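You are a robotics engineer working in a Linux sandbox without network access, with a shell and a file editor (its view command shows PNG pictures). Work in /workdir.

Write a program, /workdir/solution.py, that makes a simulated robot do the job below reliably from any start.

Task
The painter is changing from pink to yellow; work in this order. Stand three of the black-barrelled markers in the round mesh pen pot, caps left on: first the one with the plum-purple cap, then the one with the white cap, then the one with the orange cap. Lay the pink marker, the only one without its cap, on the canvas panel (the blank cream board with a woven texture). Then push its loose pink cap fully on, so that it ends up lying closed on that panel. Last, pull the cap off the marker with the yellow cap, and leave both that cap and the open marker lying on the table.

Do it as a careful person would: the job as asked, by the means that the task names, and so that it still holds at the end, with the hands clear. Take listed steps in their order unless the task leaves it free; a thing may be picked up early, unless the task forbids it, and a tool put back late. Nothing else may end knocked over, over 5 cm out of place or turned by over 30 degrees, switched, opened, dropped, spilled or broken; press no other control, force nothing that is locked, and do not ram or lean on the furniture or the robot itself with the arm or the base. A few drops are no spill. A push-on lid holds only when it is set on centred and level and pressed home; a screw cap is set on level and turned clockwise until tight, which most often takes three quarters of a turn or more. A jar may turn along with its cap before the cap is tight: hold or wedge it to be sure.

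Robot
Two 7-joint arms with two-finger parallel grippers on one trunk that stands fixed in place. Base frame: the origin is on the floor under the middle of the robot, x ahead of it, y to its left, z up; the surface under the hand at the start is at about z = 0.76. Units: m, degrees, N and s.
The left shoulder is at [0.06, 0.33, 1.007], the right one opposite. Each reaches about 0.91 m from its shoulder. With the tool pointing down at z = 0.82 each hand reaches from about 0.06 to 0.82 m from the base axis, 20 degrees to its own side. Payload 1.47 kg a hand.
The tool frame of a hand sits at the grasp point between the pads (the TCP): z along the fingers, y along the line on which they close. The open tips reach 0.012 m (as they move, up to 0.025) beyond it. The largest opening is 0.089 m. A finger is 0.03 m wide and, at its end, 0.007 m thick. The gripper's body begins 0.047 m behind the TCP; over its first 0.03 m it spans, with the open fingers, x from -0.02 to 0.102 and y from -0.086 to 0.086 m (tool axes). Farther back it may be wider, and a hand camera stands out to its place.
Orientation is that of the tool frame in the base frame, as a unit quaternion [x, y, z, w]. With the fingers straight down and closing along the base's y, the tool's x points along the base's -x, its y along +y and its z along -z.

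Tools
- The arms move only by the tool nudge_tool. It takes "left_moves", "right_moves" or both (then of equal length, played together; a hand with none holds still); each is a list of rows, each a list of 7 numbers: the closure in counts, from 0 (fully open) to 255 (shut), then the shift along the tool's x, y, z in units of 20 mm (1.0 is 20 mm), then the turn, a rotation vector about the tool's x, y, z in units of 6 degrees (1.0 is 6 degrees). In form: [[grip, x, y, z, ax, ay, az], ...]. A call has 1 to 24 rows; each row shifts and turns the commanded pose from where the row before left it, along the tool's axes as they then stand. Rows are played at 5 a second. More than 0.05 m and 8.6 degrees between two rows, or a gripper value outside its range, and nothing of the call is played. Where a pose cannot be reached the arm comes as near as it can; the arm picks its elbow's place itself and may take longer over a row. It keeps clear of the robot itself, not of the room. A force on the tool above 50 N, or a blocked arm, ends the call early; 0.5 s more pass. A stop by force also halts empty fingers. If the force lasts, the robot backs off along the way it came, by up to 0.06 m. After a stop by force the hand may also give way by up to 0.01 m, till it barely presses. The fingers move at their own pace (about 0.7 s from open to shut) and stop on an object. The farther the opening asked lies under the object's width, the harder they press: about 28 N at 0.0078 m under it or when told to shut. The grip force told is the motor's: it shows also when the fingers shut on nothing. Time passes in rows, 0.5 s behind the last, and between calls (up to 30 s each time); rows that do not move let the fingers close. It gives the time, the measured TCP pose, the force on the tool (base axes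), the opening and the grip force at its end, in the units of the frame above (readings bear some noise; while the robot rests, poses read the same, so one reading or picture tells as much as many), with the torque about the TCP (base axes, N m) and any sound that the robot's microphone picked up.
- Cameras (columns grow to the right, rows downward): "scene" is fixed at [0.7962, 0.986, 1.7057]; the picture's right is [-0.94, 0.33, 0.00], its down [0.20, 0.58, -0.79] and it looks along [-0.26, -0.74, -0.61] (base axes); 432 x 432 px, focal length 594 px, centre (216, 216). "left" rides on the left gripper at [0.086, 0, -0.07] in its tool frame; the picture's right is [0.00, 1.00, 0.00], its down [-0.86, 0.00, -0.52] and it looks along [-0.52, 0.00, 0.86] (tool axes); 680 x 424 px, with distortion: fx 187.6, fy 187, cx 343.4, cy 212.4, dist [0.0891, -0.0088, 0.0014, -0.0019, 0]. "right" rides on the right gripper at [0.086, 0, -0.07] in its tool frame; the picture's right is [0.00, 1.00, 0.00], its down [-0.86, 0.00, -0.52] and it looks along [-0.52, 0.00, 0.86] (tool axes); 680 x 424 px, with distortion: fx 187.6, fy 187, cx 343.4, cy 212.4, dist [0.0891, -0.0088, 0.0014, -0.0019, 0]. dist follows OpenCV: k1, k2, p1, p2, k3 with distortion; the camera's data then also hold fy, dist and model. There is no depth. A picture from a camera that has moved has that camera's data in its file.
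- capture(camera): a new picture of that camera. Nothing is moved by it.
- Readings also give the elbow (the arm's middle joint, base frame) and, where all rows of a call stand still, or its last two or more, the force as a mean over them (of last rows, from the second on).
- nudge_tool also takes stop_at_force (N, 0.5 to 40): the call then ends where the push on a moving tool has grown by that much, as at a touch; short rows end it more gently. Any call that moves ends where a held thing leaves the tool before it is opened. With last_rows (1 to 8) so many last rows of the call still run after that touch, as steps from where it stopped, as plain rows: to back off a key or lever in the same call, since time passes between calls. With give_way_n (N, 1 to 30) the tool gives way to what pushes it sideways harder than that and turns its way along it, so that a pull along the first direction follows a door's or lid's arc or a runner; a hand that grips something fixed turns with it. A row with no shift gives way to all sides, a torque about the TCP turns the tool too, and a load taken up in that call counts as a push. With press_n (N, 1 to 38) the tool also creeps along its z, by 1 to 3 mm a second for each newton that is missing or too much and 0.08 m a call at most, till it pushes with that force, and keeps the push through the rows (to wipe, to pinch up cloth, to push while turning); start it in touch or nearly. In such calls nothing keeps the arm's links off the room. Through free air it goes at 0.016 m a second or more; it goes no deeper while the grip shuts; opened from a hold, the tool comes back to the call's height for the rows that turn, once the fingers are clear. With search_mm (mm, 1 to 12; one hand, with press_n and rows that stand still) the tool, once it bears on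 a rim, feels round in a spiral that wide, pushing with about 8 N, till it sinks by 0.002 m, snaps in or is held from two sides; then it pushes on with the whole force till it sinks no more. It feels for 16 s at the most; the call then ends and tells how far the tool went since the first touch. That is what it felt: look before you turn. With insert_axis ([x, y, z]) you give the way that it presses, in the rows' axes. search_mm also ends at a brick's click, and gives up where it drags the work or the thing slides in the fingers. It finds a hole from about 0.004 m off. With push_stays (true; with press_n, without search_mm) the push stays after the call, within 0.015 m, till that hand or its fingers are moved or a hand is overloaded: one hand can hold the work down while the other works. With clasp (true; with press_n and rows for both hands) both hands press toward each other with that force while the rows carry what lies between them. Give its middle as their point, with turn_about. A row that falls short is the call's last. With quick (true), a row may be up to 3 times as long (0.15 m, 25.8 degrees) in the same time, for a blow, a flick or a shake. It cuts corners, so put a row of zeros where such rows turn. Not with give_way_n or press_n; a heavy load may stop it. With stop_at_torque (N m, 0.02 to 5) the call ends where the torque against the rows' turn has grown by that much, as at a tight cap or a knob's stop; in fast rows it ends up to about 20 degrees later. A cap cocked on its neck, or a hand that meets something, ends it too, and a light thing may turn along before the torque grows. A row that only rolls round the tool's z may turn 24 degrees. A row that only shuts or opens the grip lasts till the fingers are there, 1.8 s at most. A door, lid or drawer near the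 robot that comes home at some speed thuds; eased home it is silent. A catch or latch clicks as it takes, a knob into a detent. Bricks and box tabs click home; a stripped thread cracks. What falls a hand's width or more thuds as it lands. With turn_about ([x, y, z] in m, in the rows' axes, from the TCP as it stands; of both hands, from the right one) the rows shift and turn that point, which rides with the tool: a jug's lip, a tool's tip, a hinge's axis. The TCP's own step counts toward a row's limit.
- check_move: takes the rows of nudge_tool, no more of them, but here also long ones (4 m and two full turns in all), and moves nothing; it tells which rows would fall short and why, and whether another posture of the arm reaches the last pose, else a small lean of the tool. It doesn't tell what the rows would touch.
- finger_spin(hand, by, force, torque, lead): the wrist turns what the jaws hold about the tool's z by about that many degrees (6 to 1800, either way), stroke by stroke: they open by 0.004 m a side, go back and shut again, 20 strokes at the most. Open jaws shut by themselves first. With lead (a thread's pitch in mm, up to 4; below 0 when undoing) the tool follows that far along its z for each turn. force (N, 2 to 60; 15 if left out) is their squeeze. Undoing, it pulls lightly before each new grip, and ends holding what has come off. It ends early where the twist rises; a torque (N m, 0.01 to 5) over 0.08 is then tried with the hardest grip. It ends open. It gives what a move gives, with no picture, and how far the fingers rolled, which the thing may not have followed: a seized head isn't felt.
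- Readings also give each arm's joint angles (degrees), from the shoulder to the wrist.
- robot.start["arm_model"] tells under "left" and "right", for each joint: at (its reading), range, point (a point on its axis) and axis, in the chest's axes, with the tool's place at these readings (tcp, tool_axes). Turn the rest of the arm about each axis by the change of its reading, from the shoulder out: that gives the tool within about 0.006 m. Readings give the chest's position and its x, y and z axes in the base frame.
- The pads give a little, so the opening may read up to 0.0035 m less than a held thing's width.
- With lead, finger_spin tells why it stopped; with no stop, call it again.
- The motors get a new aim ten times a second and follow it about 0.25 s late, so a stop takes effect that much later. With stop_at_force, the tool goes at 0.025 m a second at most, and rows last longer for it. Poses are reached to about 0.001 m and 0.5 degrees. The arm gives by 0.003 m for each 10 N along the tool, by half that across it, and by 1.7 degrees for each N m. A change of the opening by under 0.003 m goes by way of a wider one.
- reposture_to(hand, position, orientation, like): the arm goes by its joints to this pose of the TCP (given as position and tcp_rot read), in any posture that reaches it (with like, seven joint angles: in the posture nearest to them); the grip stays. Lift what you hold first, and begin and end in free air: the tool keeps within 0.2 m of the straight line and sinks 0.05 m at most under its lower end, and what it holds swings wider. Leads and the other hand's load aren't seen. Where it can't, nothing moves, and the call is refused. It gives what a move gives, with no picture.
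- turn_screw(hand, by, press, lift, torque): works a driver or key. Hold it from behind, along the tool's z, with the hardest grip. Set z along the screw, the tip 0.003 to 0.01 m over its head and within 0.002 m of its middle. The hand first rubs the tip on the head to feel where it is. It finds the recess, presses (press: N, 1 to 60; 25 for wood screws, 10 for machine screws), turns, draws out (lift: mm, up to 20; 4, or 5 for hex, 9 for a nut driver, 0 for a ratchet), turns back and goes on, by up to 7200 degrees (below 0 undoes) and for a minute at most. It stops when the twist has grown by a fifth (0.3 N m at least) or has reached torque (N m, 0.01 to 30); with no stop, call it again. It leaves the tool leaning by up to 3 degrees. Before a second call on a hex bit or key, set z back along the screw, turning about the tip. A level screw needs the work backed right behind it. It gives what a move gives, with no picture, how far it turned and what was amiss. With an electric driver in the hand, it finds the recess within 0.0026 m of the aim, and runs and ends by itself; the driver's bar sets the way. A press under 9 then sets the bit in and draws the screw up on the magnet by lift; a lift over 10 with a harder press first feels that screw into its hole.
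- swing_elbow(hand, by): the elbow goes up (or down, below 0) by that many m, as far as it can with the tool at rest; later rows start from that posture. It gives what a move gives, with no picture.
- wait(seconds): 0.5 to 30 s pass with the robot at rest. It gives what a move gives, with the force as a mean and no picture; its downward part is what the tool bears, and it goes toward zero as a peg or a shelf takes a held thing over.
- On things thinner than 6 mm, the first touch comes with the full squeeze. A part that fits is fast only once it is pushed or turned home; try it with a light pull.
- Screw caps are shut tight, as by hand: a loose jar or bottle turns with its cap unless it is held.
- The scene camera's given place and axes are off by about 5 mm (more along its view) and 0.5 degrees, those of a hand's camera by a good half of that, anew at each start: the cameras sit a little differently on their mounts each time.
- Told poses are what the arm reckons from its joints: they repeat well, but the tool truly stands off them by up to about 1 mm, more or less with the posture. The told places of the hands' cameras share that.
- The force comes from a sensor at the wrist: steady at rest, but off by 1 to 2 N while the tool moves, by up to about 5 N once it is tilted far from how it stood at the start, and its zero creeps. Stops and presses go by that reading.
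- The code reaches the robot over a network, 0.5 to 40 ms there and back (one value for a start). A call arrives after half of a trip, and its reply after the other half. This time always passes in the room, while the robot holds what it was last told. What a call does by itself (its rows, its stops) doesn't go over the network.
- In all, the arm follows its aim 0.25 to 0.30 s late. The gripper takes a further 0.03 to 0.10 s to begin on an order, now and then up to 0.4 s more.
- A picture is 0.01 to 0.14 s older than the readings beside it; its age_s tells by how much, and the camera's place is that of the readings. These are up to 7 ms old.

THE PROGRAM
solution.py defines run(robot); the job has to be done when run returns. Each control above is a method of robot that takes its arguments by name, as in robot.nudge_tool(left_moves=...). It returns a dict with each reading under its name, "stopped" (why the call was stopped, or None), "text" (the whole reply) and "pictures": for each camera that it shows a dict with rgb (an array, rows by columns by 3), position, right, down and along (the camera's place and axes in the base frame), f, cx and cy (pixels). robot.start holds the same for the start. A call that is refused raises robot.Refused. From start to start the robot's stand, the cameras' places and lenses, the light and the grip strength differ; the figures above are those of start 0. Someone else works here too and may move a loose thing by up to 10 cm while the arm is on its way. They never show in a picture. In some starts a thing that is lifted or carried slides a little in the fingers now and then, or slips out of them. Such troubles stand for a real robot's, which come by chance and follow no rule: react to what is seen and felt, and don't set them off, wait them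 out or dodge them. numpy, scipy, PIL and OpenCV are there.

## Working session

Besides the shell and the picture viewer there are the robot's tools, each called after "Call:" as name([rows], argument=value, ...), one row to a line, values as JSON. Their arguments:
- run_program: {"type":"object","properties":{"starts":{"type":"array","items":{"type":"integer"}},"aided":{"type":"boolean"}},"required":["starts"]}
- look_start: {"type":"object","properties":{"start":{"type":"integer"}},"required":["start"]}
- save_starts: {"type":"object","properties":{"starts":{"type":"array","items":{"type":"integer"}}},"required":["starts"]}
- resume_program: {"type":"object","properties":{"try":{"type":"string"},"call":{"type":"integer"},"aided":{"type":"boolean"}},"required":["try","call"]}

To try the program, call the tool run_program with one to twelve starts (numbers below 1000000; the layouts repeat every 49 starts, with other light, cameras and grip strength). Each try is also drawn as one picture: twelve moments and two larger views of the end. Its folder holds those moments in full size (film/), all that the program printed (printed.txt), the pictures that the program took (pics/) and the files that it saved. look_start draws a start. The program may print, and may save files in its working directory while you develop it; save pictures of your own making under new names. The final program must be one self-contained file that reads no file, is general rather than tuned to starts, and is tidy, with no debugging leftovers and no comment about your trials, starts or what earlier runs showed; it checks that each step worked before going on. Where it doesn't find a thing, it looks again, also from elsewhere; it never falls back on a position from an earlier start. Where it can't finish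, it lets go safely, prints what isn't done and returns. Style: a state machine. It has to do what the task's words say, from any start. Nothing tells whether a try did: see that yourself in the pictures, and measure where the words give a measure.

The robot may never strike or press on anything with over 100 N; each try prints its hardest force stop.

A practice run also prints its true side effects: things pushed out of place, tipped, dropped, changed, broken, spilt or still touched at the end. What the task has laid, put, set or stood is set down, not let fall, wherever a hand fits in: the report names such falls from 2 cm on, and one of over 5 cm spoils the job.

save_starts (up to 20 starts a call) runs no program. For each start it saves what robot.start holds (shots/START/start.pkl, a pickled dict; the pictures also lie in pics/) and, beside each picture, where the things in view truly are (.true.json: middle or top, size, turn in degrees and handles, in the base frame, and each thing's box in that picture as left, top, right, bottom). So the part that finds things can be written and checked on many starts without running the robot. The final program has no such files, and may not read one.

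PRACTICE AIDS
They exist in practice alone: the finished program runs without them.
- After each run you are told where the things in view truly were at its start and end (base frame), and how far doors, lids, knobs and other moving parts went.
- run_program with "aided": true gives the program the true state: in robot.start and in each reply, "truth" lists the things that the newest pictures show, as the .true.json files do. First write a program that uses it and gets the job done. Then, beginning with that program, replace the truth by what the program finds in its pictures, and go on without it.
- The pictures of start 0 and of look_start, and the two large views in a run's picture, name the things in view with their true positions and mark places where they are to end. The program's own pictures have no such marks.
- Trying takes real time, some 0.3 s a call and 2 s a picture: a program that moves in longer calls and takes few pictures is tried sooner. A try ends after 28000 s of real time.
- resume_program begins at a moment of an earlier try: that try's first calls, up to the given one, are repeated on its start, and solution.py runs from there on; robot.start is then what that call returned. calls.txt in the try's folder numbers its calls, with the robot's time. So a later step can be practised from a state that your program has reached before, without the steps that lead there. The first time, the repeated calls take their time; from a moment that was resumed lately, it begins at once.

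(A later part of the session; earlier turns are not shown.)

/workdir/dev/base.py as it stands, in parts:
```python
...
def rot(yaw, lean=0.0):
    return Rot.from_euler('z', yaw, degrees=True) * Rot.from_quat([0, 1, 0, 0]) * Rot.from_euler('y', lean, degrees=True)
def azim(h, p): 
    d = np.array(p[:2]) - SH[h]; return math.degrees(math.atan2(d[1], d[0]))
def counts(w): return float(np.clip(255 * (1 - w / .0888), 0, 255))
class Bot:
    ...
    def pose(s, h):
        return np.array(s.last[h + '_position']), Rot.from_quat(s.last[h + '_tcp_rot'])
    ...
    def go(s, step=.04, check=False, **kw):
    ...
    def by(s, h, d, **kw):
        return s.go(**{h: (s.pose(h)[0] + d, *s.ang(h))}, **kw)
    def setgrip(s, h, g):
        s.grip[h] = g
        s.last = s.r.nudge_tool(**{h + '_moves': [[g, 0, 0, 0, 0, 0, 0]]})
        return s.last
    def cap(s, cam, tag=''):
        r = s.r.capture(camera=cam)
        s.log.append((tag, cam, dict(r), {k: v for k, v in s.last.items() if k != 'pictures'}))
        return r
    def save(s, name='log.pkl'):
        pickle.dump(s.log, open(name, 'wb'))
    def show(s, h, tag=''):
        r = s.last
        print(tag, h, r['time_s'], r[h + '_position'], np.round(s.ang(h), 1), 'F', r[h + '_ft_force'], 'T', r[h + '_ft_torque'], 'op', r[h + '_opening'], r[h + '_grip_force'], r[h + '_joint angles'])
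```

View /tmp/a.png

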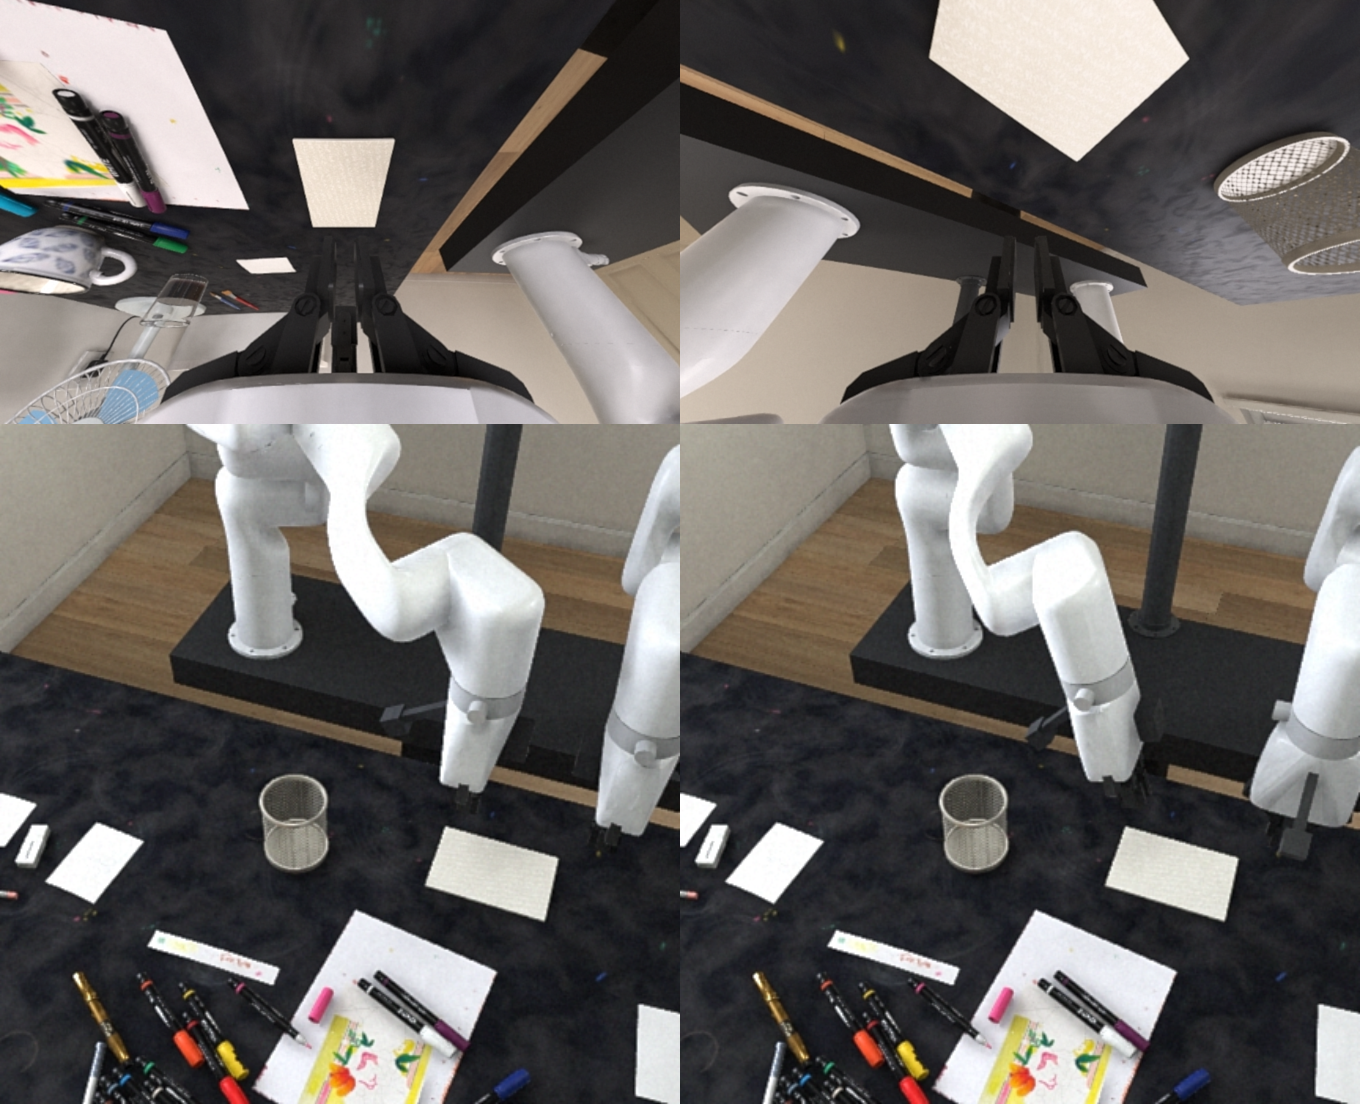

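```bash
cd /workdir && cat > dev/e3.py <<'E'
TIP = .0253
def U(a): return np.array([math.cos(math.radians(a)), math.sin(math.radians(a)), 0.])
Z = np.array([0, 0, 1.])
def pad_point(lean, depth):
    l = math.radians(lean); s = -1 if lean > 0 else 1
    if abs(lean) < 1: return np.array([0, 0, TIP - depth])
    a = np.array([s * .015, 0, TIP - depth / math.cos(l)])
    run = min(.03, depth / abs(math.sin(l)))
    bb = np.array([s * (.015 - run), 0, TIP - (depth - run * abs(math.sin(l))) / math.cos(l)])
    return (a + bb) / 2
def truth(b, cam, *names):
    r = b.cap(cam)
    t = r['truth']; t = t['things'] if isinstance(t, dict) else t
    for x in t:
        if any(n in x['name'] for n in names): print('    T', x['name'], x['centre'], x['yaw'], x['tilt'])
def grasp(b, h, c, head, station, yaw, lean, rad, w):
    pt = np.array(c) + station * U(head)
    R = rot(yaw, lean); p = pt - R.apply(pad_point(lean, rad - .0007))
    b.grip[h] = counts(w)
    b.go(**{h: (p + .05 * Z, yaw, lean)}); b.cap(h, 'hover')
    b.go(**{h: (p + .016 * Z, yaw, lean)})
    b.by(h, [0, 0, -.021], step=.00125, stop_at_force=2); print('  dz', b.pose(h)[0] - p); b.show(h, 'down')
    b.by(h, [0, 0, .0007])
    b.setgrip(h, 255); b.show(h, 'shut')
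    p, R = b.pose(h)
    return R.inv().apply(np.array(c) - p), R.inv().apply(U(head))
def put(b, h, held, c, yaw, lean, w=.024):
    p = np.array(c) - rot(yaw, lean).apply(held[0])
    b.go(**{h: (p + .08 * Z, yaw, lean)})
    b.go(**{h: (p + .006 * Z, yaw, lean)})
    b.by(h, [0, 0, -.012], step=.001, stop_at_force=1.5); print('  dz', b.pose(h)[0] - p); b.show(h, 'put')
    b.setgrip(h, counts(w)); b.by(h, .06 * Z)
def pot(b, h, held, P, yaw, side, gl, tilt=12):
    lean = gl - 90 + tilt; R = rot(yaw, lean); d = R.apply(held[1])
    foot = np.array([P[0], P[1], .764]) + side * U(yaw + 90) - .018 * U(yaw)
    p = foot + .062 * d - R.apply(held[0])
    b.go(**{h: (p + .135 * d, yaw, lean)}); b.show(h, 'over'); b.cap(h, 'overpot')
    b.go(**{h: (p + .09 * d, yaw, lean)})
    b.go(**{h: (p + .01 * d, yaw, lean)}, step=.005, stop_at_force=2); b.show(h, 'in')
    b.go(**{h: (p - .01 * d, yaw, lean)}, step=.001, stop_at_force=1.5); print('  dz', b.pose(h)[0] - p); b.show(h, 'in'); b.cap('scene')
    b.setgrip(h, counts(.024)); b.by(h, -.06 * R.apply([0, 0, 1]))
    b.by(h, .05 * Z)
    truth(b, 'scene', 'plum', 'white', 'orange', 'pot')
def run(robot):
    b = Bot(robot); P = [.48, -.05]
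    b.go(right=([.35, -.4, 1.0], -60, 0))
    hd = grasp(b, 'left', [.644, .1625, .767], 67.3, -.047, 67.3, 0, .006, .015)
    b.by('left', .08 * Z); truth(b, 'left', 'plum', 'white')
    put(b, 'left', hd, [.44, .37, .7665], 90, 0)
    truth(b, 'left', 'plum')
    hd = grasp(b, 'left', [.44, .37, .767], 90, .05, 90, 30, .007, .03)
    b.by('left', .15 * Z); b.cap('left', 'held')
    pot(b, 'left', hd, P, 240, 0, 30)
    b.go(left=([.6, .15, .95], 69, 0))
    hd = grasp(b, 'left', [.658, .149, .768], 69.3, .05, 69.3, 30, .007, .024)
    b.by('left', .15 * Z); b.cap('left', 'held')
    pot(b, 'left', hd, P, 240, .018, 30)
    b.go(left=([.4, .4, 1.0], 270, 0))
    b.go(right=([.62, -.15, .93], 57, 0))
    hd = grasp(b, 'right', [.748, -.094, .767], 57.4, -.042, 57.4, 0, .006, .018)
    b.by('right', .06 * Z); truth(b, 'right', 'orange', 'red', 'yellow')
    b.go(right=([.6, -.25, .87], 70, 0))
    put(b, 'right', hd, [.42, -.25, .7665], 90, 0)
    hd = grasp(b, 'right', [.42, -.25, .767], 90, .05, 90, 30, .007, .03)
    b.by('right', .15 * Z)
    b.go(right=([.4, -.3, .95], 150, 0))
    b.cap('right')
    pot(b, 'right', hd, P, 60, 0.018, 30)
    b.go(right=([.48, -.0, .97], 90, 0)); truth(b, 'right', 'plum', 'white', 'orange', 'pot')
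    b.save()
E
cat dev/base.py dev/e3.py > solution.py
```

```text
(no output)
```

Call:
run_program(starts=[4], aided=true)

```text
start 4: the program ran to its end; ended at 137 s after 91 calls; force stops 0; side effects: none; picture: runs/005_start4/film.png
truly, at the start (base frame, m): plum paint marker middle [0.644, 0.162, 0.767], turned -125.0 degrees; pen pot middle [0.48, -0.05, 0.809], turned -90.0 degrees; white paint marker middle [0.658, 0.149, 0.768], turned -155.0 degrees; orange paint marker middle [0.748, -0.094, 0.767], turned -123.0 degrees; pink paint marker middle [0.706, 0.011, 0.766], turned -110.0 degrees; small canvas panel middle [0.43, 0.2, 0.762], turned -90.0 degrees; yellow paint marker middle [0.743, -0.044, 0.767], turned -123.0 degrees; painting table top [0.72, 0.1, 0.76], turned -90.0 degrees; daisy sketch card middle [0.59, -0.285, 0.762], its own corners [[0.541, -0.244, 0.76], [0.534, -0.317, 0.76], [0.639, -0.326, 0.76], [0.645, -0.253, 0.76]], 100% lying open; paper test strip middle [0.662, -0.081, 0.761], its own corners [[0.649, -0.002, 0.76], [0.654, -0.16, 0.76], [0.676, -0.16, 0.76], [0.67, -0.002, 0.76]], 100% lying open
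truly, at the end (base frame, m): plum paint marker middle [0.475, -0.051, 0.819], turned 71.0 degrees; pen pot middle [0.479, -0.049, 0.809], turned -93.0 degrees; white paint marker middle [0.489, -0.059, 0.821], turned 78.0 degrees; orange paint marker middle [0.471, -0.034, 0.822], turned -101.0 degrees; pink paint marker middle [0.706, 0.01, 0.766], turned -115.0 degrees; small canvas panel middle [0.43, 0.2, 0.762], turned -90.0 degrees; yellow paint marker middle [0.715, -0.027, 0.767], turned -31.0 degrees; painting table top [0.72, 0.1, 0.76], turned -90.0 degrees; orange marker cap middle [0.485, -0.019, 0.865], turned -101.0 degrees; plum marker cap middle [0.463, -0.074, 0.86], turned 71.0 degrees; white marker cap middle [0.477, -0.079, 0.863], turned 78.0 degrees; pink marker cap middle [0.677, 0.06, 0.768], turned 147.0 degrees; paper test strip middle [0.662, -0.081, 0.761], its own corners [[0.649, -0.002, 0.76], [0.654, -0.16, 0.76], [0.676, -0.16, 0.76], [0.67, -0.002, 0.76]], 100% lying open; stained backing sheet middle [0.676, 0.13, 0.761], its own corners [[0.564, 0.234, 0.76], [0.544, 0.054, 0.761], [0.787, 0.026, 0.761], [0.808, 0.206, 0.76]], 100% lying open; blank watercolour card middle [0.6, 0.435, 0.761], its own corners [[0.545, 0.468, 0.76], [0.55, 0.394, 0.76], [0.655, 0.402, 0.76], [0.65, 0.475, 0.76]], 100% lying open; yellow marker cap middle [0.74, 0.014, 0.767], turned -31.0 degrees
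T yellow paint marker [0.715, -0.027, 0.767] -31.0 90
    T orange marker cap [0.772, -0.052, 0.827] -84.0 89
    T red paint marker [0.773, -0.023, 0.767] -124.0 90
stopped stopped in row 8 (right hand): the force on the tool changed by as much as was asked; the commanded pose now lies on the row's line, as far along as the tool got
  dz [ 0.00091705 -0.00014517  0.00085151]
put right 107.0 [0.4194, -0.2924, 0.7855] [90.  -0.2] F [0.4, 0.0, 0.5] T [0.0, 0.04, 0.01] op 0.0121 27.8 [13.3, 1.1, -7.4, 150.9, 1.1, 28.4, 94.9]
stopped stopped in row 15 (right hand): the force on the tool changed by as much as was asked; the commanded pose now lies on the row's line, as far along as the tool got
  dz [-2.00000000e-04  3.07436087e-06 -1.01044272e-03]
down right 115.6 [0.4198, -0.1967, 0.7891] [90.2 30.1] F [-0.3, -0.5, 1.0] T [0.1, -0.09, 0.02] op 0.0301 0.1 [23.1, 14.6, 9.6, 132.1, -33.5, 56.1, 147.2]
shut right 117.5 [0.4197, -0.1968, 0.7903] [90.1 29.9] F [-0.1, -0.6, 0.8] T [0.11, -0.03, 0.0] op 0.0152 27.8 [23.1, 14.1, 9.6, 132.5, -33.7, 55.8, 147.5]
over right 124.8 [0.4698, -0.0302, 1.0134] [ 60.4 -48. ] F [0.9, -0.7, -0.1] T [0.08, 0.12, 0.08] op 0.0152 28.2 [40.2, -14.6, -5.6, 140.0, 62.1, 20.2, 100.8]
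in right 129.7 [0.4579, -0.0539, 0.8911] [ 59.9 -47.9] F [0.7, -0.7, 0.3] T [0.04, 0.13, 0.07] op 0.0152 28.2 [42.8, -2.6, -9.6, 142.9, 104.2, 19.8, 56.2]
stopped stopped in row 7 (right hand): the force on the tool changed by as much as was asked; the commanded pose now lies on the row's line, as far along as the tool got
  dz [0.00124422 0.00024004 0.00367491]
in right 131.7 [0.4574, -0.0552, 0.8852] [ 59.9 -47.9] F [1.1, -1.1, 0.6] T [0.09, 0.14, 0.09] op 0.0152 28.1 [42.6, -1.9, -9.7, 143.0, 105.8, 20.3, 54.2]
    T plum paint marker [0.475, -0.051, 0.819] 71.0 33
    T pen pot [0.479, -0.049, 0.809] -93.0 0
    T white paint marker [0.489, -0.059, 0.821] 78.0 30
    T orange paint marker [0.471, -0.034, 0.822] -101.0 27
    T plum marker cap [0.463, -0.074, 0.86] 71.0 33
    T white marker cap [0.477, -0.079, 0.863] 78.0 30
    T orange marker cap [0.485, -0.019, 0.865] -101.0 27
    T plum paint marker [0.475, -0.051, 0.819] 71.0 33
    T pen pot [0.479, -0.049, 0.809] -93.0 0
    T white paint marker [0.489, -0.059, 0.821] 78.0 30
    T orange paint marker [0.471, -0.034, 0.822] -101.0 27
    T orange marker cap [0.485, -0.019, 0.865] -101.0 27
    T plum marker cap [0.463, -0.074, 0.86] 71.0 33
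    T white marker cap [0.477, -0.079, 0.863] 78.0 30
```

```bash
cd /workdir; cut -c1-150 runs/005_start4/printed.txt | grep -v "^stopped" | head -64
```

```text
  dz [0.00023758 0.00075929 0.004     ]
down left 9.1 [0.6261, 0.1199, 0.791] [67.2 -0.2] F [-0.2, 0.1, 1.0] T [0.0, -0.02, 0.01] op 0.0149 0.0 [48.4, 43.4, -34.9, 93.2, 29.4, 52.5, -110.1]
shut left 10.8 [0.6261, 0.1198, 0.7913] [67.2 -0.2] F [-0.1, 0.0, 0.3] T [-0.01, -0.03, 0.0] op 0.0121 28.1 [48.2, 43.8, -34.9, 92.3, 29.1, 53.7, -109
    T plum paint marker [0.643, 0.163, 0.848] -173.0 89
    T white paint marker [0.658, 0.149, 0.768] -147.0 89
    T plum marker cap [0.662, 0.208, 0.85] -173.0 89
    T white marker cap [0.674, 0.195, 0.769] -148.0 89
  dz [-0.00029044  0.00063282 -0.00022753]
put left 17.3 [0.4396, 0.3244, 0.7907] [90.2 -0.3] F [-0.3, 0.2, 0.1] T [-0.03, -0.04, 0.0] op 0.0121 27.9 [62.9, 6.0, -60.7, 147.4, 9.9, 29.9, -96.1]
    T plum paint marker [0.439, 0.371, 0.767] -90.0 90
    T plum marker cap [0.439, 0.419, 0.768] -90.0 90
  dz [-0.0002      0.00110307 -0.00111044]
down left 25.0 [0.4398, 0.4244, 0.789] [90.1 29.8] F [0.1, 0.0, 0.5] T [0.04, 0.01, 0.01] op 0.0301 0.0 [87.3, -32.8, -114.2, 135.1, -4.4, 45.0, -113.
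shut left 26.7 [0.4398, 0.4243, 0.7901] [90.1 29.8] F [0.2, -0.3, 0.6] T [0.03, 0.01, 0.0] op 0.0139 28.0 [87.2, -32.6, -113.9, 135.1, -4.3, 45.1, -11
over left 33.3 [0.4762, -0.0604, 1.014] [-119.9  -48. ] F [0.1, 0.0, 0.5] T [0.06, -0.04, 0.0] op 0.0139 27.7 [33.8, 18.4, -9.5, 95.7, 52.1, 78.7, 67.
in left 38.2 [0.4869, -0.038, 0.8917] [-119.9  -47.9] F [0.2, -0.2, 0.5] T [0.08, -0.04, -0.01] op 0.0139 28.3 [33.7, 27.2, -11.3, 102.0, 56.8, 71.8, 
  dz [-0.00106528 -0.00047044 -0.00065596]
in left 41.6 [0.487, -0.0366, 0.8819] [-119.9  -47.9] F [0.2, -0.1, 1.0] T [0.04, -0.02, 0.0] op 0.0139 28.0 [33.5, 28.1, -11.1, 102.4, 57.2, 71.1, 52
    T plum paint marker [0.474, -0.06, 0.823] 60.0 25
    T pen pot [0.48, -0.05, 0.809] -90.0 0
    T white paint marker [0.658, 0.149, 0.768] -147.0 89
    T orange paint marker [0.748, -0.094, 0.767] -123.0 89
    T plum marker cap [0.464, -0.078, 0.866] 60.0 25
    T white marker cap [0.674, 0.195, 0.769] -148.0 89
  dz [ 0.00096088  0.00094371 -0.00051044]
down left 57.4 [0.6778, 0.1998, 0.7906] [69.2 30. ] F [-0.2, -0.2, 0.9] T [0.05, -0.05, 0.02] op 0.0245 0.1 [-2.2, 51.3, 7.1, 72.8, 24.8, 67.9, -119.9
shut left 60.1 [0.6767, 0.1995, 0.7905] [69.2 30. ] F [0.0, -0.1, 0.5] T [0.05, -0.03, 0.02] op 0.0139 27.9 [-2.2, 51.1, 7.2, 73.2, 24.8, 67.7, -120.0
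over left 68.0 [0.4903, -0.07, 1.0136] [-120.2  -48.1] F [0.2, 0.0, 0.0] T [0.02, 0.0, 0.01] op 0.0139 27.8 [31.4, 22.0, -6.7, 90.8, 51.5, 79.5, 69.1]
in left 72.8 [0.5029, -0.047, 0.8918] [-120.1  -47.9] F [-0.2, 0.1, 0.3] T [0.03, -0.05, 0.02] op 0.0139 27.7 [28.9, 30.2, -5.8, 97.2, 54.5, 71.4, 56.
  dz [0.00059571 0.00041102 0.00010451]
in left 75.8 [0.5047, -0.0451, 0.8821] [-120.2  -48. ] F [0.1, 0.1, 1.3] T [0.03, -0.04, 0.02] op 0.0139 27.8 [28.6, 31.3, -5.6, 97.1, 54.7, 71.1, 55.
    T plum paint marker [0.477, -0.061, 0.822] 68.0 25
    T pen pot [0.484, -0.051, 0.809] -92.0 0
    T white paint marker [0.492, -0.067, 0.823] 64.0 24
    T orange paint marker [0.748, -0.094, 0.767] -123.0 89
    T white marker cap [0.481, -0.083, 0.867] 64.0 24
    T plum marker cap [0.467, -0.078, 0.866] 68.0 25
  dz [-0.00027163  0.000283   -0.0014    ]
down right 96.2 [0.7251, -0.1291, 0.7856] [57.6 -0. ] F [0.8, 0.1, 0.9] T [0.0, 0.1, 0.01] op 0.0177 0.1 [19.7, 59.0, -5.5, 57.2, 5.4, 64.2, 136.9]
shut right 98.8 [0.7241, -0.1288, 0.7853] [57.6  0.2] F [-0.9, 0.6, 2.7] T [0.06, 0.03, 0.01] op 0.0121 28.0 [20.0, 58.6, -5.7, 58.0, 5.2, 63.7, 137.1
    T orange paint marker [0.747, -0.093, 0.826] -85.0 89
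    T yellow paint marker [0.715, -0.027, 0.767] -31.0 90
    T orange marker cap [0.772, -0.052, 0.827] -84.0 89
    T red paint marker [0.773, -0.023, 0.767] -124.0 90
  dz [ 0.00091705 -0.00014517  0.00085151]
put right 107.0 [0.4194, -0.2924, 0.7855] [90.  -0.2] F [0.4, 0.0, 0.5] T [0.0, 0.04, 0.01] op 0.0121 27.8 [13.3, 1.1, -7.4, 150.9, 1.1, 28.4, 94.9]
  dz [-2.00000000e-04  3.07436087e-06 -1.01044272e-03]
down right 115.6 [0.4198, -0.1967, 0.7891] [90.2 30.1] F [-0.3, -0.5, 1.0] T [0.1, -0.09, 0.02] op 0.0301 0.1 [23.1, 14.6, 9.6, 132.1, -33.5, 56.1, 14
shut right 117.5 [0.4197, -0.1968, 0.7903] [90.1 29.9] F [-0.1, -0.6, 0.8] T [0.11, -0.03, 0.0] op 0.0152 27.8 [23.1, 14.1, 9.6, 132.5, -33.7, 55.8, 1
over right 124.8 [0.4698, -0.0302, 1.0134] [ 60.4 -48. ] F [0.9, -0.7, -0.1] T [0.08, 0.12, 0.08] op 0.0152 28.2 [40.2, -14.6, -5.6, 140.0, 62.1, 20.2
in right 129.7 [0.4579, -0.0539, 0.8911] [ 59.9 -47.9] F [0.7, -0.7, 0.3] T [0.04, 0.13, 0.07] op 0.0152 28.2 [42.8, -2.6, -9.6, 142.9, 104.2, 19.8, 5
  dz [0.00124422 0.00024004 0.00367491]
in right 131.7 [0.4574, -0.0552, 0.8852] [ 59.9 -47.9] F [1.1, -1.1, 0.6] T [0.09, 0.14, 0.09] op 0.0152 28.1 [42.6, -1.9, -9.7, 143.0, 105.8, 20.3, 5
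    T plum paint marker [0.475, -0.051, 0.819] 71.0 33
    T pen pot [0.479, -0.049, 0.809] -93.0 0
    T white paint marker [0.489, -0.059, 0.821] 78.0 30
    T orange paint marker [0.471, -0.034, 0.822] -101.0 27
    T plum marker cap [0.463, -0.074, 0.86] 71.0 33
    T white marker cap [0.477, -0.079, 0.863] 78.0 30
    T orange marker cap [0.485, -0.019, 0.865] -101.0 27
    T plum paint marker [0.475, -0.051, 0.819] 71.0 33
    T pen pot [0.479, -0.049, 0.809] -93.0 0
    T white paint marker [0.489, -0.059, 0.821] 78.0 30
    T orange paint marker [0.471, -0.034, 0.822] -101.0 27
```

View /workdir/runs/005_start4/film.png

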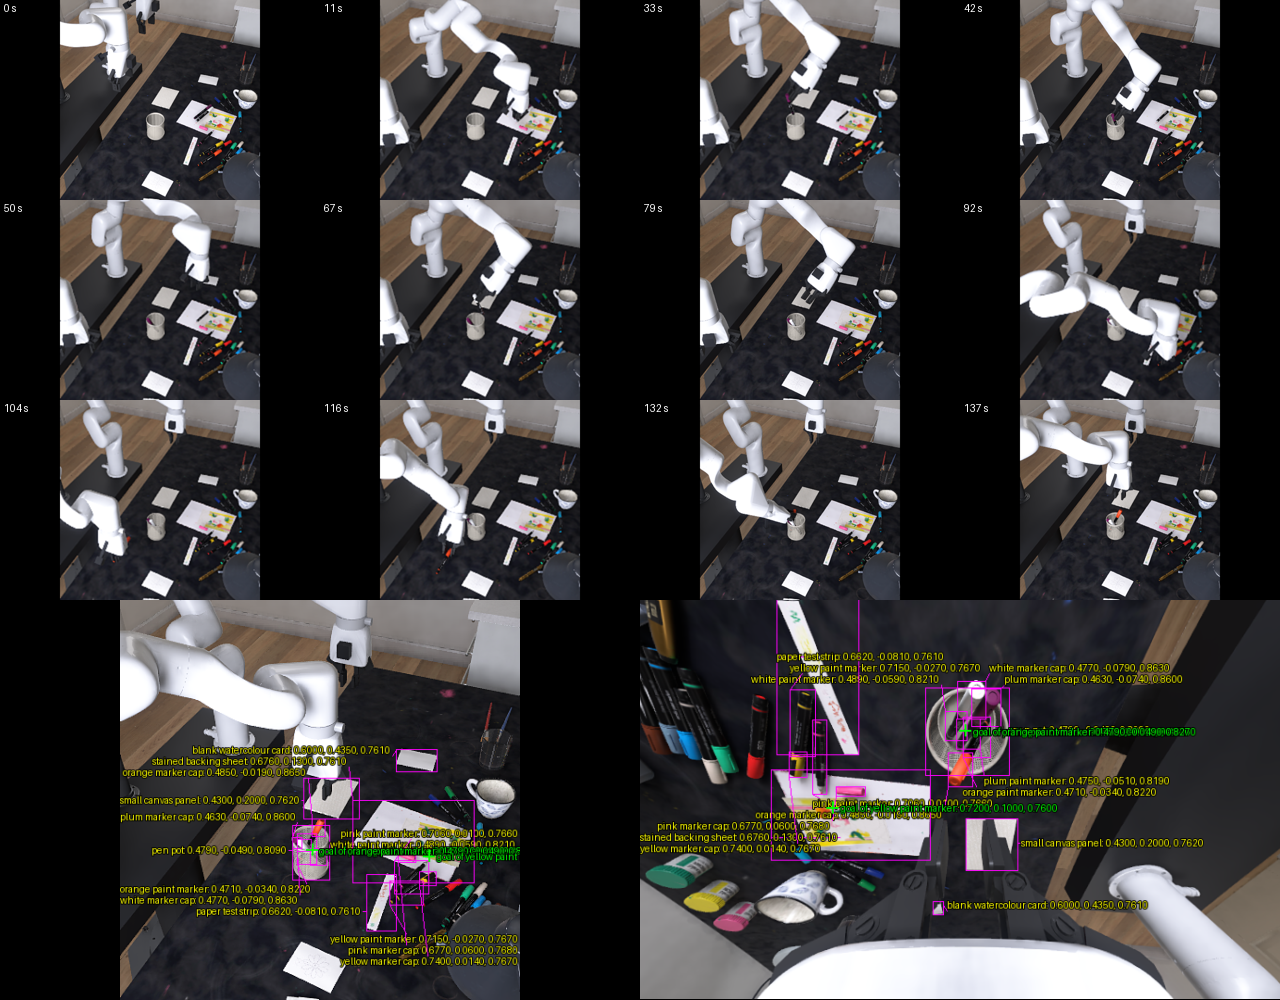

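```bash
cd /workdir && cat > dev/e4.py <<'E'
def U(a): return np.array([math.cos(math.radians(a)), math.sin(math.radians(a)), 0.])
Z = np.array([0, 0, 1.])
def run(robot):
    b = Bot(robot)
    t = robot.start['truth']; t = t['things'] if isinstance(t, dict) else t
    T = np.array([x for x in t if x['name'] == 'painting table'][0]['top'])
    b.log.append(('start', 'all', dict(robot.start), T))
    for h, p, o, op in (('left', [.58, .15, .94], 'right', ([.36, -.36, 1.02], -60, 0)), ('right', [.58, -.15, .94], 'left', ([.36, .40, 1.02], 60, 0))):
        a = azim(h, p); sg = 1 if h == 'left' else -1
        b.go(**{o: op})
        for rel in (30, 120, 210, 300):
            b.go(**{h: (p, a + sg * rel, 0)}); b.cap(h, 'survey')
        for rel, lean in ((270, 30), (90, 30)):
            b.go(**{h: (p, a + sg * rel, lean)}); b.cap(h, 'survey')
        if h == 'left':
            views = [('plum', [-.076, .0625], 67, 0.0, 0), ('plum', [-.076, .0625], 67, 0.03, 25), ('cap', [-.042, -.039], 180, 0.0, 0), ('cap', [-.042, -.039], 30, 0.0, 10), ('pink', [-.014, -.089], 70, 0.02, 0), ('panel', [-.29, .1], 90, .0, 25)]
        else:
            views = [('orange', [.028, -.194], 57, -0.02, -5), ('orange', [.028, -.194], 237, 0.04, 15), ('yellow', [.023, -.144], 57, -.03, -10), ('pink', [-.014, -.089], 70, 0.0, -10), ('pot', [-.24, -.15], 90, 0.03, 20)]
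        for n, c, yaw, st, lean in views:
            q = T + [*c, .09 if n not in ('pot', 'panel') else .19] + st * U(yaw)
            b.grip[h] = counts(.02) if n == 'plum' and lean == 0 else 0
            b.go(**{h: (np.array([*q[:2], .95]), yaw, lean)}) if n in ('pot', 'panel') else 0
            b.go(**{h: (q, yaw, lean)}); b.cap(h, n)
    b.save()
E
cat dev/base.py dev/e4.py > solution.py
```

```text
(no output)
```

Call:
run_program(starts=[0,1,2,3,21,25], aided=true)

```text
start 0: the program ran to its end; ended at 87 s after 53 calls; force stops 0; side effects: none; picture: runs/006_start0/film.png
truly, at the start (base frame, m): plum paint marker middle [0.644, 0.162, 0.767], turned -125.0 degrees; pen pot middle [0.48, -0.05, 0.809], turned -90.0 degrees; white paint marker middle [0.658, 0.149, 0.768], turned -155.0 degrees; orange paint marker middle [0.748, -0.094, 0.767], turned -123.0 degrees; pink paint marker middle [0.706, 0.011, 0.766], turned -110.0 degrees; small canvas panel middle [0.43, 0.2, 0.762], turned -90.0 degrees; yellow paint marker middle [0.743, -0.044, 0.767], turned -123.0 degrees; painting table top [0.72, 0.1, 0.76], turned -90.0 degrees; daisy sketch card middle [0.59, -0.285, 0.762], its own corners [[0.541, -0.244, 0.76], [0.534, -0.317, 0.76], [0.639, -0.326, 0.76], [0.645, -0.253, 0.76]], 100% lying open; paper test strip middle [0.662, -0.081, 0.761], its own corners [[0.649, -0.002, 0.76], [0.654, -0.16, 0.76], [0.676, -0.16, 0.76], [0.67, -0.002, 0.76]], 100% lying open
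truly, at the end (base frame, m): plum paint marker middle [0.644, 0.162, 0.767], turned -125.0 degrees; pen pot middle [0.48, -0.05, 0.809], turned -90.0 degrees; white paint marker middle [0.658, 0.149, 0.768], turned -155.0 degrees; orange paint marker middle [0.748, -0.094, 0.767], turned -123.0 degrees; pink paint marker middle [0.706, 0.011, 0.766], turned -110.0 degrees; small canvas panel middle [0.43, 0.2, 0.762], turned -90.0 degrees; yellow paint marker middle [0.743, -0.044, 0.767], turned -123.0 degrees; painting table top [0.72, 0.1, 0.76], turned -90.0 degrees; paper test strip middle [0.662, -0.081, 0.761], its own corners [[0.649, -0.002, 0.76], [0.654, -0.16, 0.76], [0.676, -0.16, 0.76], [0.67, -0.002, 0.76]], 100% lying open; pink marker cap middle [0.678, 0.061, 0.768], turned 147.0 degrees; stained backing sheet middle [0.676, 0.13, 0.76], its own corners [[0.566, 0.235, 0.76], [0.544, 0.055, 0.761], [0.787, 0.025, 0.761], [0.809, 0.205, 0.76]], 100% lying open; flower painting middle [0.718, 0.134, 0.762], its own corners [[0.639, 0.192, 0.761], [0.639, 0.076, 0.761], [0.798, 0.076, 0.763], [0.797, 0.191, 0.766]], 100% lying open; daisy sketch card middle [0.59, -0.285, 0.762], its own corners [[0.541, -0.244, 0.76], [0.534, -0.317, 0.76], [0.639, -0.326, 0.76], [0.645, -0.253, 0.76]], 100% lying open; red paint marker middle [0.775, -0.025, 0.767], turned -126.0 degrees; yellow marker cap middle [0.77, -0.004, 0.767], turned -123.0 degrees; white marker cap middle [0.675, 0.194, 0.769], turned -155.0 degrees

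start 1: the program ran to its end; ended at 85 s after 53 calls; force stops 0; side effects: none; picture: runs/006_start1/film.png
truly, at the start (base frame, m): plum paint marker middle [0.644, 0.113, 0.767], turned -125.0 degrees; pen pot middle [0.48, -0.1, 0.809], turned -90.0 degrees; white paint marker middle [0.658, 0.099, 0.768], turned -155.0 degrees; orange paint marker middle [0.748, -0.144, 0.767], turned -123.0 degrees; pink paint marker middle [0.706, -0.039, 0.766], turned -110.0 degrees; small canvas panel middle [0.43, 0.15, 0.762], turned -90.0 degrees; yellow paint marker middle [0.743, -0.094, 0.767], turned -123.0 degrees; painting table top [0.72, 0.05, 0.76], turned -90.0 degrees
truly, at the end (base frame, m): plum paint marker middle [0.644, 0.113, 0.767], turned -125.0 degrees; pen pot middle [0.48, -0.1, 0.809], turned -90.0 degrees; white paint marker middle [0.658, 0.099, 0.768], turned -155.0 degrees; orange paint marker middle [0.748, -0.144, 0.767], turned -123.0 degrees; pink paint marker middle [0.706, -0.039, 0.766], turned -110.0 degrees; small canvas panel middle [0.43, 0.15, 0.762], turned -90.0 degrees; yellow paint marker middle [0.743, -0.094, 0.767], turned -123.0 degrees; painting table top [0.72, 0.05, 0.76], turned -90.0 degrees; paper test strip middle [0.662, -0.131, 0.761], its own corners [[0.649, -0.052, 0.76], [0.654, -0.21, 0.76], [0.676, -0.209, 0.76], [0.67, -0.052, 0.76]], 100% lying open; pink marker cap middle [0.678, 0.011, 0.768], turned 147.0 degrees; stained backing sheet middle [0.676, 0.08, 0.76], its own corners [[0.566, 0.185, 0.76], [0.544, 0.005, 0.761], [0.787, -0.025, 0.761], [0.809, 0.156, 0.76]], 100% lying open; flower painting middle [0.718, 0.084, 0.762], its own corners [[0.639, 0.142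, 0.761], [0.639, 0.026, 0.761], [0.798, 0.026, 0.763], [0.797, 0.142, 0.766]], 100% lying open; red paint marker middle [0.775, -0.075, 0.767], turned -126.0 degrees; daisy sketch card middle [0.59, -0.335, 0.762], its own corners [[0.541, -0.294, 0.76], [0.534, -0.367, 0.76], [0.639, -0.376, 0.76], [0.645, -0.303, 0.76]], 100% lying open; yellow marker cap middle [0.77, -0.054, 0.767], turned -123.0 degrees; white marker cap middle [0.675, 0.144, 0.769], turned -155.0 degrees
  !! left hand out of reach, approached as far as the arm can: row 1 (row 1: the arm is stretched; short by 0.009 m and 7.0 degrees)

start 2: the program ran to its end; ended at 84 s after 54 calls; force stops 0; side effects: none; picture: runs/006_start2/film.png
truly, at the start (base frame, m): plum paint marker middle [0.594, 0.163, 0.767], turned -125.0 degrees; pen pot middle [0.43, -0.05, 0.809], turned -90.0 degrees; white paint marker middle [0.608, 0.149, 0.768], turned -155.0 degrees; orange paint marker middle [0.698, -0.094, 0.767], turned -123.0 degrees; pink paint marker middle [0.656, 0.011, 0.766], turned -110.0 degrees; small canvas panel middle [0.38, 0.2, 0.762], turned -90.0 degrees; yellow paint marker middle [0.693, -0.044, 0.767], turned -123.0 degrees; painting table top [0.67, 0.1, 0.76], turned -90.0 degrees; paper test strip middle [0.612, -0.081, 0.761], its own corners [[0.599, -0.002, 0.76], [0.604, -0.16, 0.76], [0.626, -0.159, 0.76], [0.62, -0.002, 0.76]], 100% lying open; daisy sketch card middle [0.54, -0.285, 0.762], its own corners [[0.491, -0.244, 0.76], [0.484, -0.317, 0.76], [0.589, -0.326, 0.76], [0.595, -0.253, 0.76]], 100% lying open; pink marker cap middle [0.628, 0.061, 0.768], turned 147.0 degrees
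truly, at the end (base frame, m): plum paint marker middle [0.594, 0.163, 0.767], turned -125.0 degrees; pen pot middle [0.43, -0.05, 0.809], turned -90.0 degrees; white paint marker middle [0.608, 0.149, 0.768], turned -155.0 degrees; orange paint marker middle [0.698, -0.094, 0.767], turned -123.0 degrees; pink paint marker middle [0.656, 0.011, 0.766], turned -110.0 degrees; small canvas panel middle [0.38, 0.2, 0.762], turned -90.0 degrees; yellow paint marker middle [0.693, -0.044, 0.767], turned -123.0 degrees; painting table top [0.67, 0.1, 0.76], turned -90.0 degrees; paper test strip middle [0.612, -0.081, 0.761], its own corners [[0.599, -0.002, 0.76], [0.604, -0.16, 0.76], [0.626, -0.159, 0.76], [0.62, -0.002, 0.76]], 100% lying open; pink marker cap middle [0.628, 0.061, 0.768], turned 147.0 degrees; stained backing sheet middle [0.626, 0.13, 0.76], its own corners [[0.516, 0.235, 0.76], [0.494, 0.055, 0.761], [0.737, 0.025, 0.761], [0.759, 0.206, 0.76]], 100% lying open; blank watercolour card middle [0.55, 0.435, 0.761], its own corners [[0.495, 0.468, 0.76], [0.5, 0.395, 0.76], [0.605, 0.402, 0.76], [0.6, 0.476, 0.76]], 100% lying open; flower painting middle [0.668, 0.134, 0.762], its own corners [[0.589, 0.192, 0.761], [0.589, 0.076, 0.761], [0.748, 0.076, 0.763], [0.747, 0.192, 0.766]], 100% lying open; daisy sketch card middle [0.54, -0.285, 0.762], its own corners [[0.491, -0.244, 0.76], [0.484, -0.317, 0.76], [0.589, -0.326, 0.76], [0.595, -0.253, 0.76]], 100% lying open; red paint marker middle [0.725, -0.025, 0.767], turned -126.0 degrees; yellow marker cap middle [0.72, -0.004, 0.767], turned -123.0 degrees

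start 3: the program ran to its end; ended at 86 s after 54 calls; force stops 0; side effects: none; picture: runs/006_start3/film.png
truly, at the start (base frame, m): plum paint marker middle [0.594, 0.112, 0.767], turned -125.0 degrees; pen pot middle [0.43, -0.1, 0.809], turned -90.0 degrees; white paint marker middle [0.608, 0.099, 0.768], turned -155.0 degrees; orange paint marker middle [0.698, -0.144, 0.767], turned -123.0 degrees; pink paint marker middle [0.656, -0.039, 0.766], turned -110.0 degrees; small canvas panel middle [0.38, 0.15, 0.762], turned -90.0 degrees; yellow paint marker middle [0.693, -0.094, 0.767], turned -123.0 degrees; painting table top [0.67, 0.05, 0.76], turned -90.0 degrees; paper test strip middle [0.612, -0.131, 0.761], its own corners [[0.599, -0.052, 0.76], [0.604, -0.21, 0.76], [0.626, -0.21, 0.76], [0.62, -0.052, 0.76]], 100% lying open; daisy sketch card middle [0.54, -0.335, 0.762], its own corners [[0.491, -0.294, 0.76], [0.484, -0.367, 0.76], [0.589, -0.376, 0.76], [0.595, -0.303, 0.76]], 100% lying open; pink marker cap middle [0.628, 0.011, 0.768], turned 147.0 degrees; gold marker cap middle [0.702, -0.246, 0.768], turned -124.0 degrees; eraser middle [0.55, -0.42, 0.766], turned -164.0 degrees; red paint marker middle [0.725, -0.075, 0.767], turned -126.0 degrees; orange marker cap middle [0.724, -0.103, 0.767], turned -123.0 degrees; gold metallic marker middle [0.728, -0.206, 0.767], turned -124.0 degrees
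truly, at the end (base frame, m): plum paint marker middle [0.594, 0.112, 0.767], turned -125.0 degrees; pen pot middle [0.43, -0.1, 0.809], turned -90.0 degrees; white paint marker middle [0.608, 0.099, 0.768], turned -155.0 degrees; orange paint marker middle [0.698, -0.144, 0.767], turned -123.0 degrees; pink paint marker middle [0.656, -0.039, 0.766], turned -110.0 degrees; small canvas panel middle [0.38, 0.15, 0.762], turned -90.0 degrees; yellow paint marker middle [0.693, -0.094, 0.767], turned -123.0 degrees; painting table top [0.67, 0.05, 0.76], turned -90.0 degrees; paper test strip middle [0.612, -0.131, 0.761], its own corners [[0.599, -0.052, 0.76], [0.604, -0.21, 0.76], [0.626, -0.21, 0.76], [0.62, -0.052, 0.76]], 100% lying open; pink marker cap middle [0.628, 0.011, 0.768], turned 147.0 degrees; stained backing sheet middle [0.626, 0.08, 0.76], its own corners [[0.516, 0.185, 0.76], [0.494, 0.005, 0.761], [0.737, -0.025, 0.761], [0.759, 0.155, 0.76]], 100% lying open; blank watercolour card middle [0.55, 0.385, 0.761], its own corners [[0.495, 0.418, 0.76], [0.5, 0.344, 0.76], [0.605, 0.352, 0.76], [0.6, 0.425, 0.76]], 100% lying open; flower painting middle [0.668, 0.084, 0.762], its own corners [[0.589, 0.142, 0.761], [0.589, 0.026, 0.761], [0.748, 0.026, 0.763], [0.747, 0.141, 0.766]], 100% lying open; red paint marker middle [0.725, -0.075, 0.767], turned -126.0 degrees; white marker cap middle [0.625, 0.144, 0.769], turned -155.0 degrees; daisy sketch card middle [0.54, -0.335, 0.762], its own corners [[0.491, -0.294, 0.76], [0.484, -0.367, 0.76], [0.589, -0.376, 0.76], [0.595, -0.303, 0.76]], 100% lying open

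start 21: the program ran to its end; ended at 85 s after 53 calls; force stops 0; side effects: none; picture: runs/006_start21/film.png
truly, at the start (base frame, m): plum paint marker middle [0.644, 0.112, 0.767], turned -125.0 degrees; pen pot middle [0.48, -0.1, 0.809], turned -90.0 degrees; white paint marker middle [0.658, 0.099, 0.768], turned -155.0 degrees; orange paint marker middle [0.748, -0.144, 0.767], turned -123.0 degrees; pink paint marker middle [0.706, -0.039, 0.766], turned -110.0 degrees; small canvas panel middle [0.43, 0.15, 0.762], turned -90.0 degrees; yellow paint marker middle [0.743, -0.094, 0.767], turned -123.0 degrees; painting table top [0.72, 0.05, 0.76], turned -90.0 degrees
truly, at the end (base frame, m): plum paint marker middle [0.644, 0.112, 0.767], turned -125.0 degrees; pen pot middle [0.48, -0.1, 0.809], turned -90.0 degrees; white paint marker middle [0.658, 0.099, 0.768], turned -155.0 degrees; orange paint marker middle [0.748, -0.144, 0.767], turned -123.0 degrees; pink paint marker middle [0.706, -0.039, 0.766], turned -110.0 degrees; small canvas panel middle [0.43, 0.15, 0.762], turned -90.0 degrees; yellow paint marker middle [0.743, -0.094, 0.767], turned -123.0 degrees; painting table top [0.72, 0.05, 0.76], turned -90.0 degrees; paper test strip middle [0.662, -0.131, 0.761], its own corners [[0.649, -0.052, 0.76], [0.654, -0.21, 0.76], [0.676, -0.21, 0.76], [0.67, -0.052, 0.76]], 100% lying open; pink marker cap middle [0.678, 0.011, 0.768], turned 147.0 degrees; stained backing sheet middle [0.676, 0.08, 0.76], its own corners [[0.566, 0.185, 0.76], [0.544, 0.005, 0.761], [0.787, -0.025, 0.761], [0.809, 0.155, 0.76]], 100% lying open; flower painting middle [0.718, 0.084, 0.762], its own corners [[0.639, 0.142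, 0.761], [0.639, 0.026, 0.761], [0.798, 0.026, 0.763], [0.797, 0.141, 0.766]], 100% lying open; white marker cap middle [0.675, 0.144, 0.769], turned -155.0 degrees; red paint marker middle [0.775, -0.075, 0.767], turned -126.0 degrees; daisy sketch card middle [0.59, -0.335, 0.762], its own corners [[0.541, -0.294, 0.76], [0.534, -0.367, 0.76], [0.639, -0.376, 0.76], [0.645, -0.303, 0.76]], 100% lying open; yellow marker cap middle [0.77, -0.054, 0.767], turned -123.0 degrees
  !! left hand out of reach, approached as far as the arm can: row 2 (row 2: the arm is stretched; short by 0.006 m and 3.0 degrees)

start 25: the program ran to its end; ended at 82 s after 53 calls; force stops 0; side effects: none; picture: runs/006_start25/film.png
truly, at the start (base frame, m): plum paint marker middle [0.594, 0.162, 0.767], turned -125.0 degrees; pen pot middle [0.43, -0.05, 0.809], turned -90.0 degrees; white paint marker middle [0.608, 0.149, 0.768], turned -155.0 degrees; orange paint marker middle [0.698, -0.094, 0.767], turned -123.0 degrees; pink paint marker middle [0.656, 0.011, 0.766], turned -110.0 degrees; small canvas panel middle [0.38, 0.2, 0.762], turned -90.0 degrees; yellow paint marker middle [0.693, -0.044, 0.767], turned -123.0 degrees; painting table top [0.67, 0.1, 0.76], turned -90.0 degrees; daisy sketch card middle [0.54, -0.285, 0.762], its own corners [[0.491, -0.244, 0.76], [0.484, -0.317, 0.76], [0.589, -0.326, 0.76], [0.595, -0.253, 0.76]], 100% lying open; paper test strip middle [0.612, -0.081, 0.761], its own corners [[0.599, -0.002, 0.76], [0.604, -0.16, 0.76], [0.626, -0.16, 0.76], [0.62, -0.002, 0.76]], 100% lying open
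truly, at the end (base frame, m): plum paint marker middle [0.594, 0.162, 0.767], turned -125.0 degrees; pen pot middle [0.43, -0.05, 0.809], turned -90.0 degrees; white paint marker middle [0.608, 0.149, 0.768], turned -155.0 degrees; orange paint marker middle [0.698, -0.094, 0.767], turned -123.0 degrees; pink paint marker middle [0.656, 0.011, 0.766], turned -110.0 degrees; small canvas panel middle [0.38, 0.2, 0.762], turned -90.0 degrees; yellow paint marker middle [0.693, -0.044, 0.767], turned -123.0 degrees; painting table top [0.67, 0.1, 0.76], turned -90.0 degrees; paper test strip middle [0.612, -0.081, 0.761], its own corners [[0.599, -0.002, 0.76], [0.604, -0.16, 0.76], [0.626, -0.16, 0.76], [0.62, -0.002, 0.76]], 100% lying open; pink marker cap middle [0.628, 0.061, 0.768], turned 147.0 degrees; stained backing sheet middle [0.626, 0.13, 0.76], its own corners [[0.516, 0.235, 0.76], [0.494, 0.055, 0.761], [0.737, 0.025, 0.761], [0.759, 0.205, 0.76]], 100% lying open; blank watercolour card middle [0.55, 0.435, 0.761], its own corners [[0.495, 0.468, 0.76], [0.5, 0.394, 0.76], [0.605, 0.402, 0.76], [0.6, 0.475, 0.76]], 100% lying open; flower painting middle [0.668, 0.134, 0.762], its own corners [[0.589, 0.192, 0.761], [0.589, 0.076, 0.761], [0.748, 0.076, 0.763], [0.747, 0.191, 0.766]], 100% lying open; red paint marker middle [0.725, -0.025, 0.767], turned -126.0 degrees; daisy sketch card middle [0.54, -0.285, 0.762], its own corners [[0.491, -0.244, 0.76], [0.484, -0.317, 0.76], [0.589, -0.326, 0.76], [0.595, -0.253, 0.76]], 100% lying open; white marker cap middle [0.625, 0.194, 0.769], turned -155.0 degrees
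```

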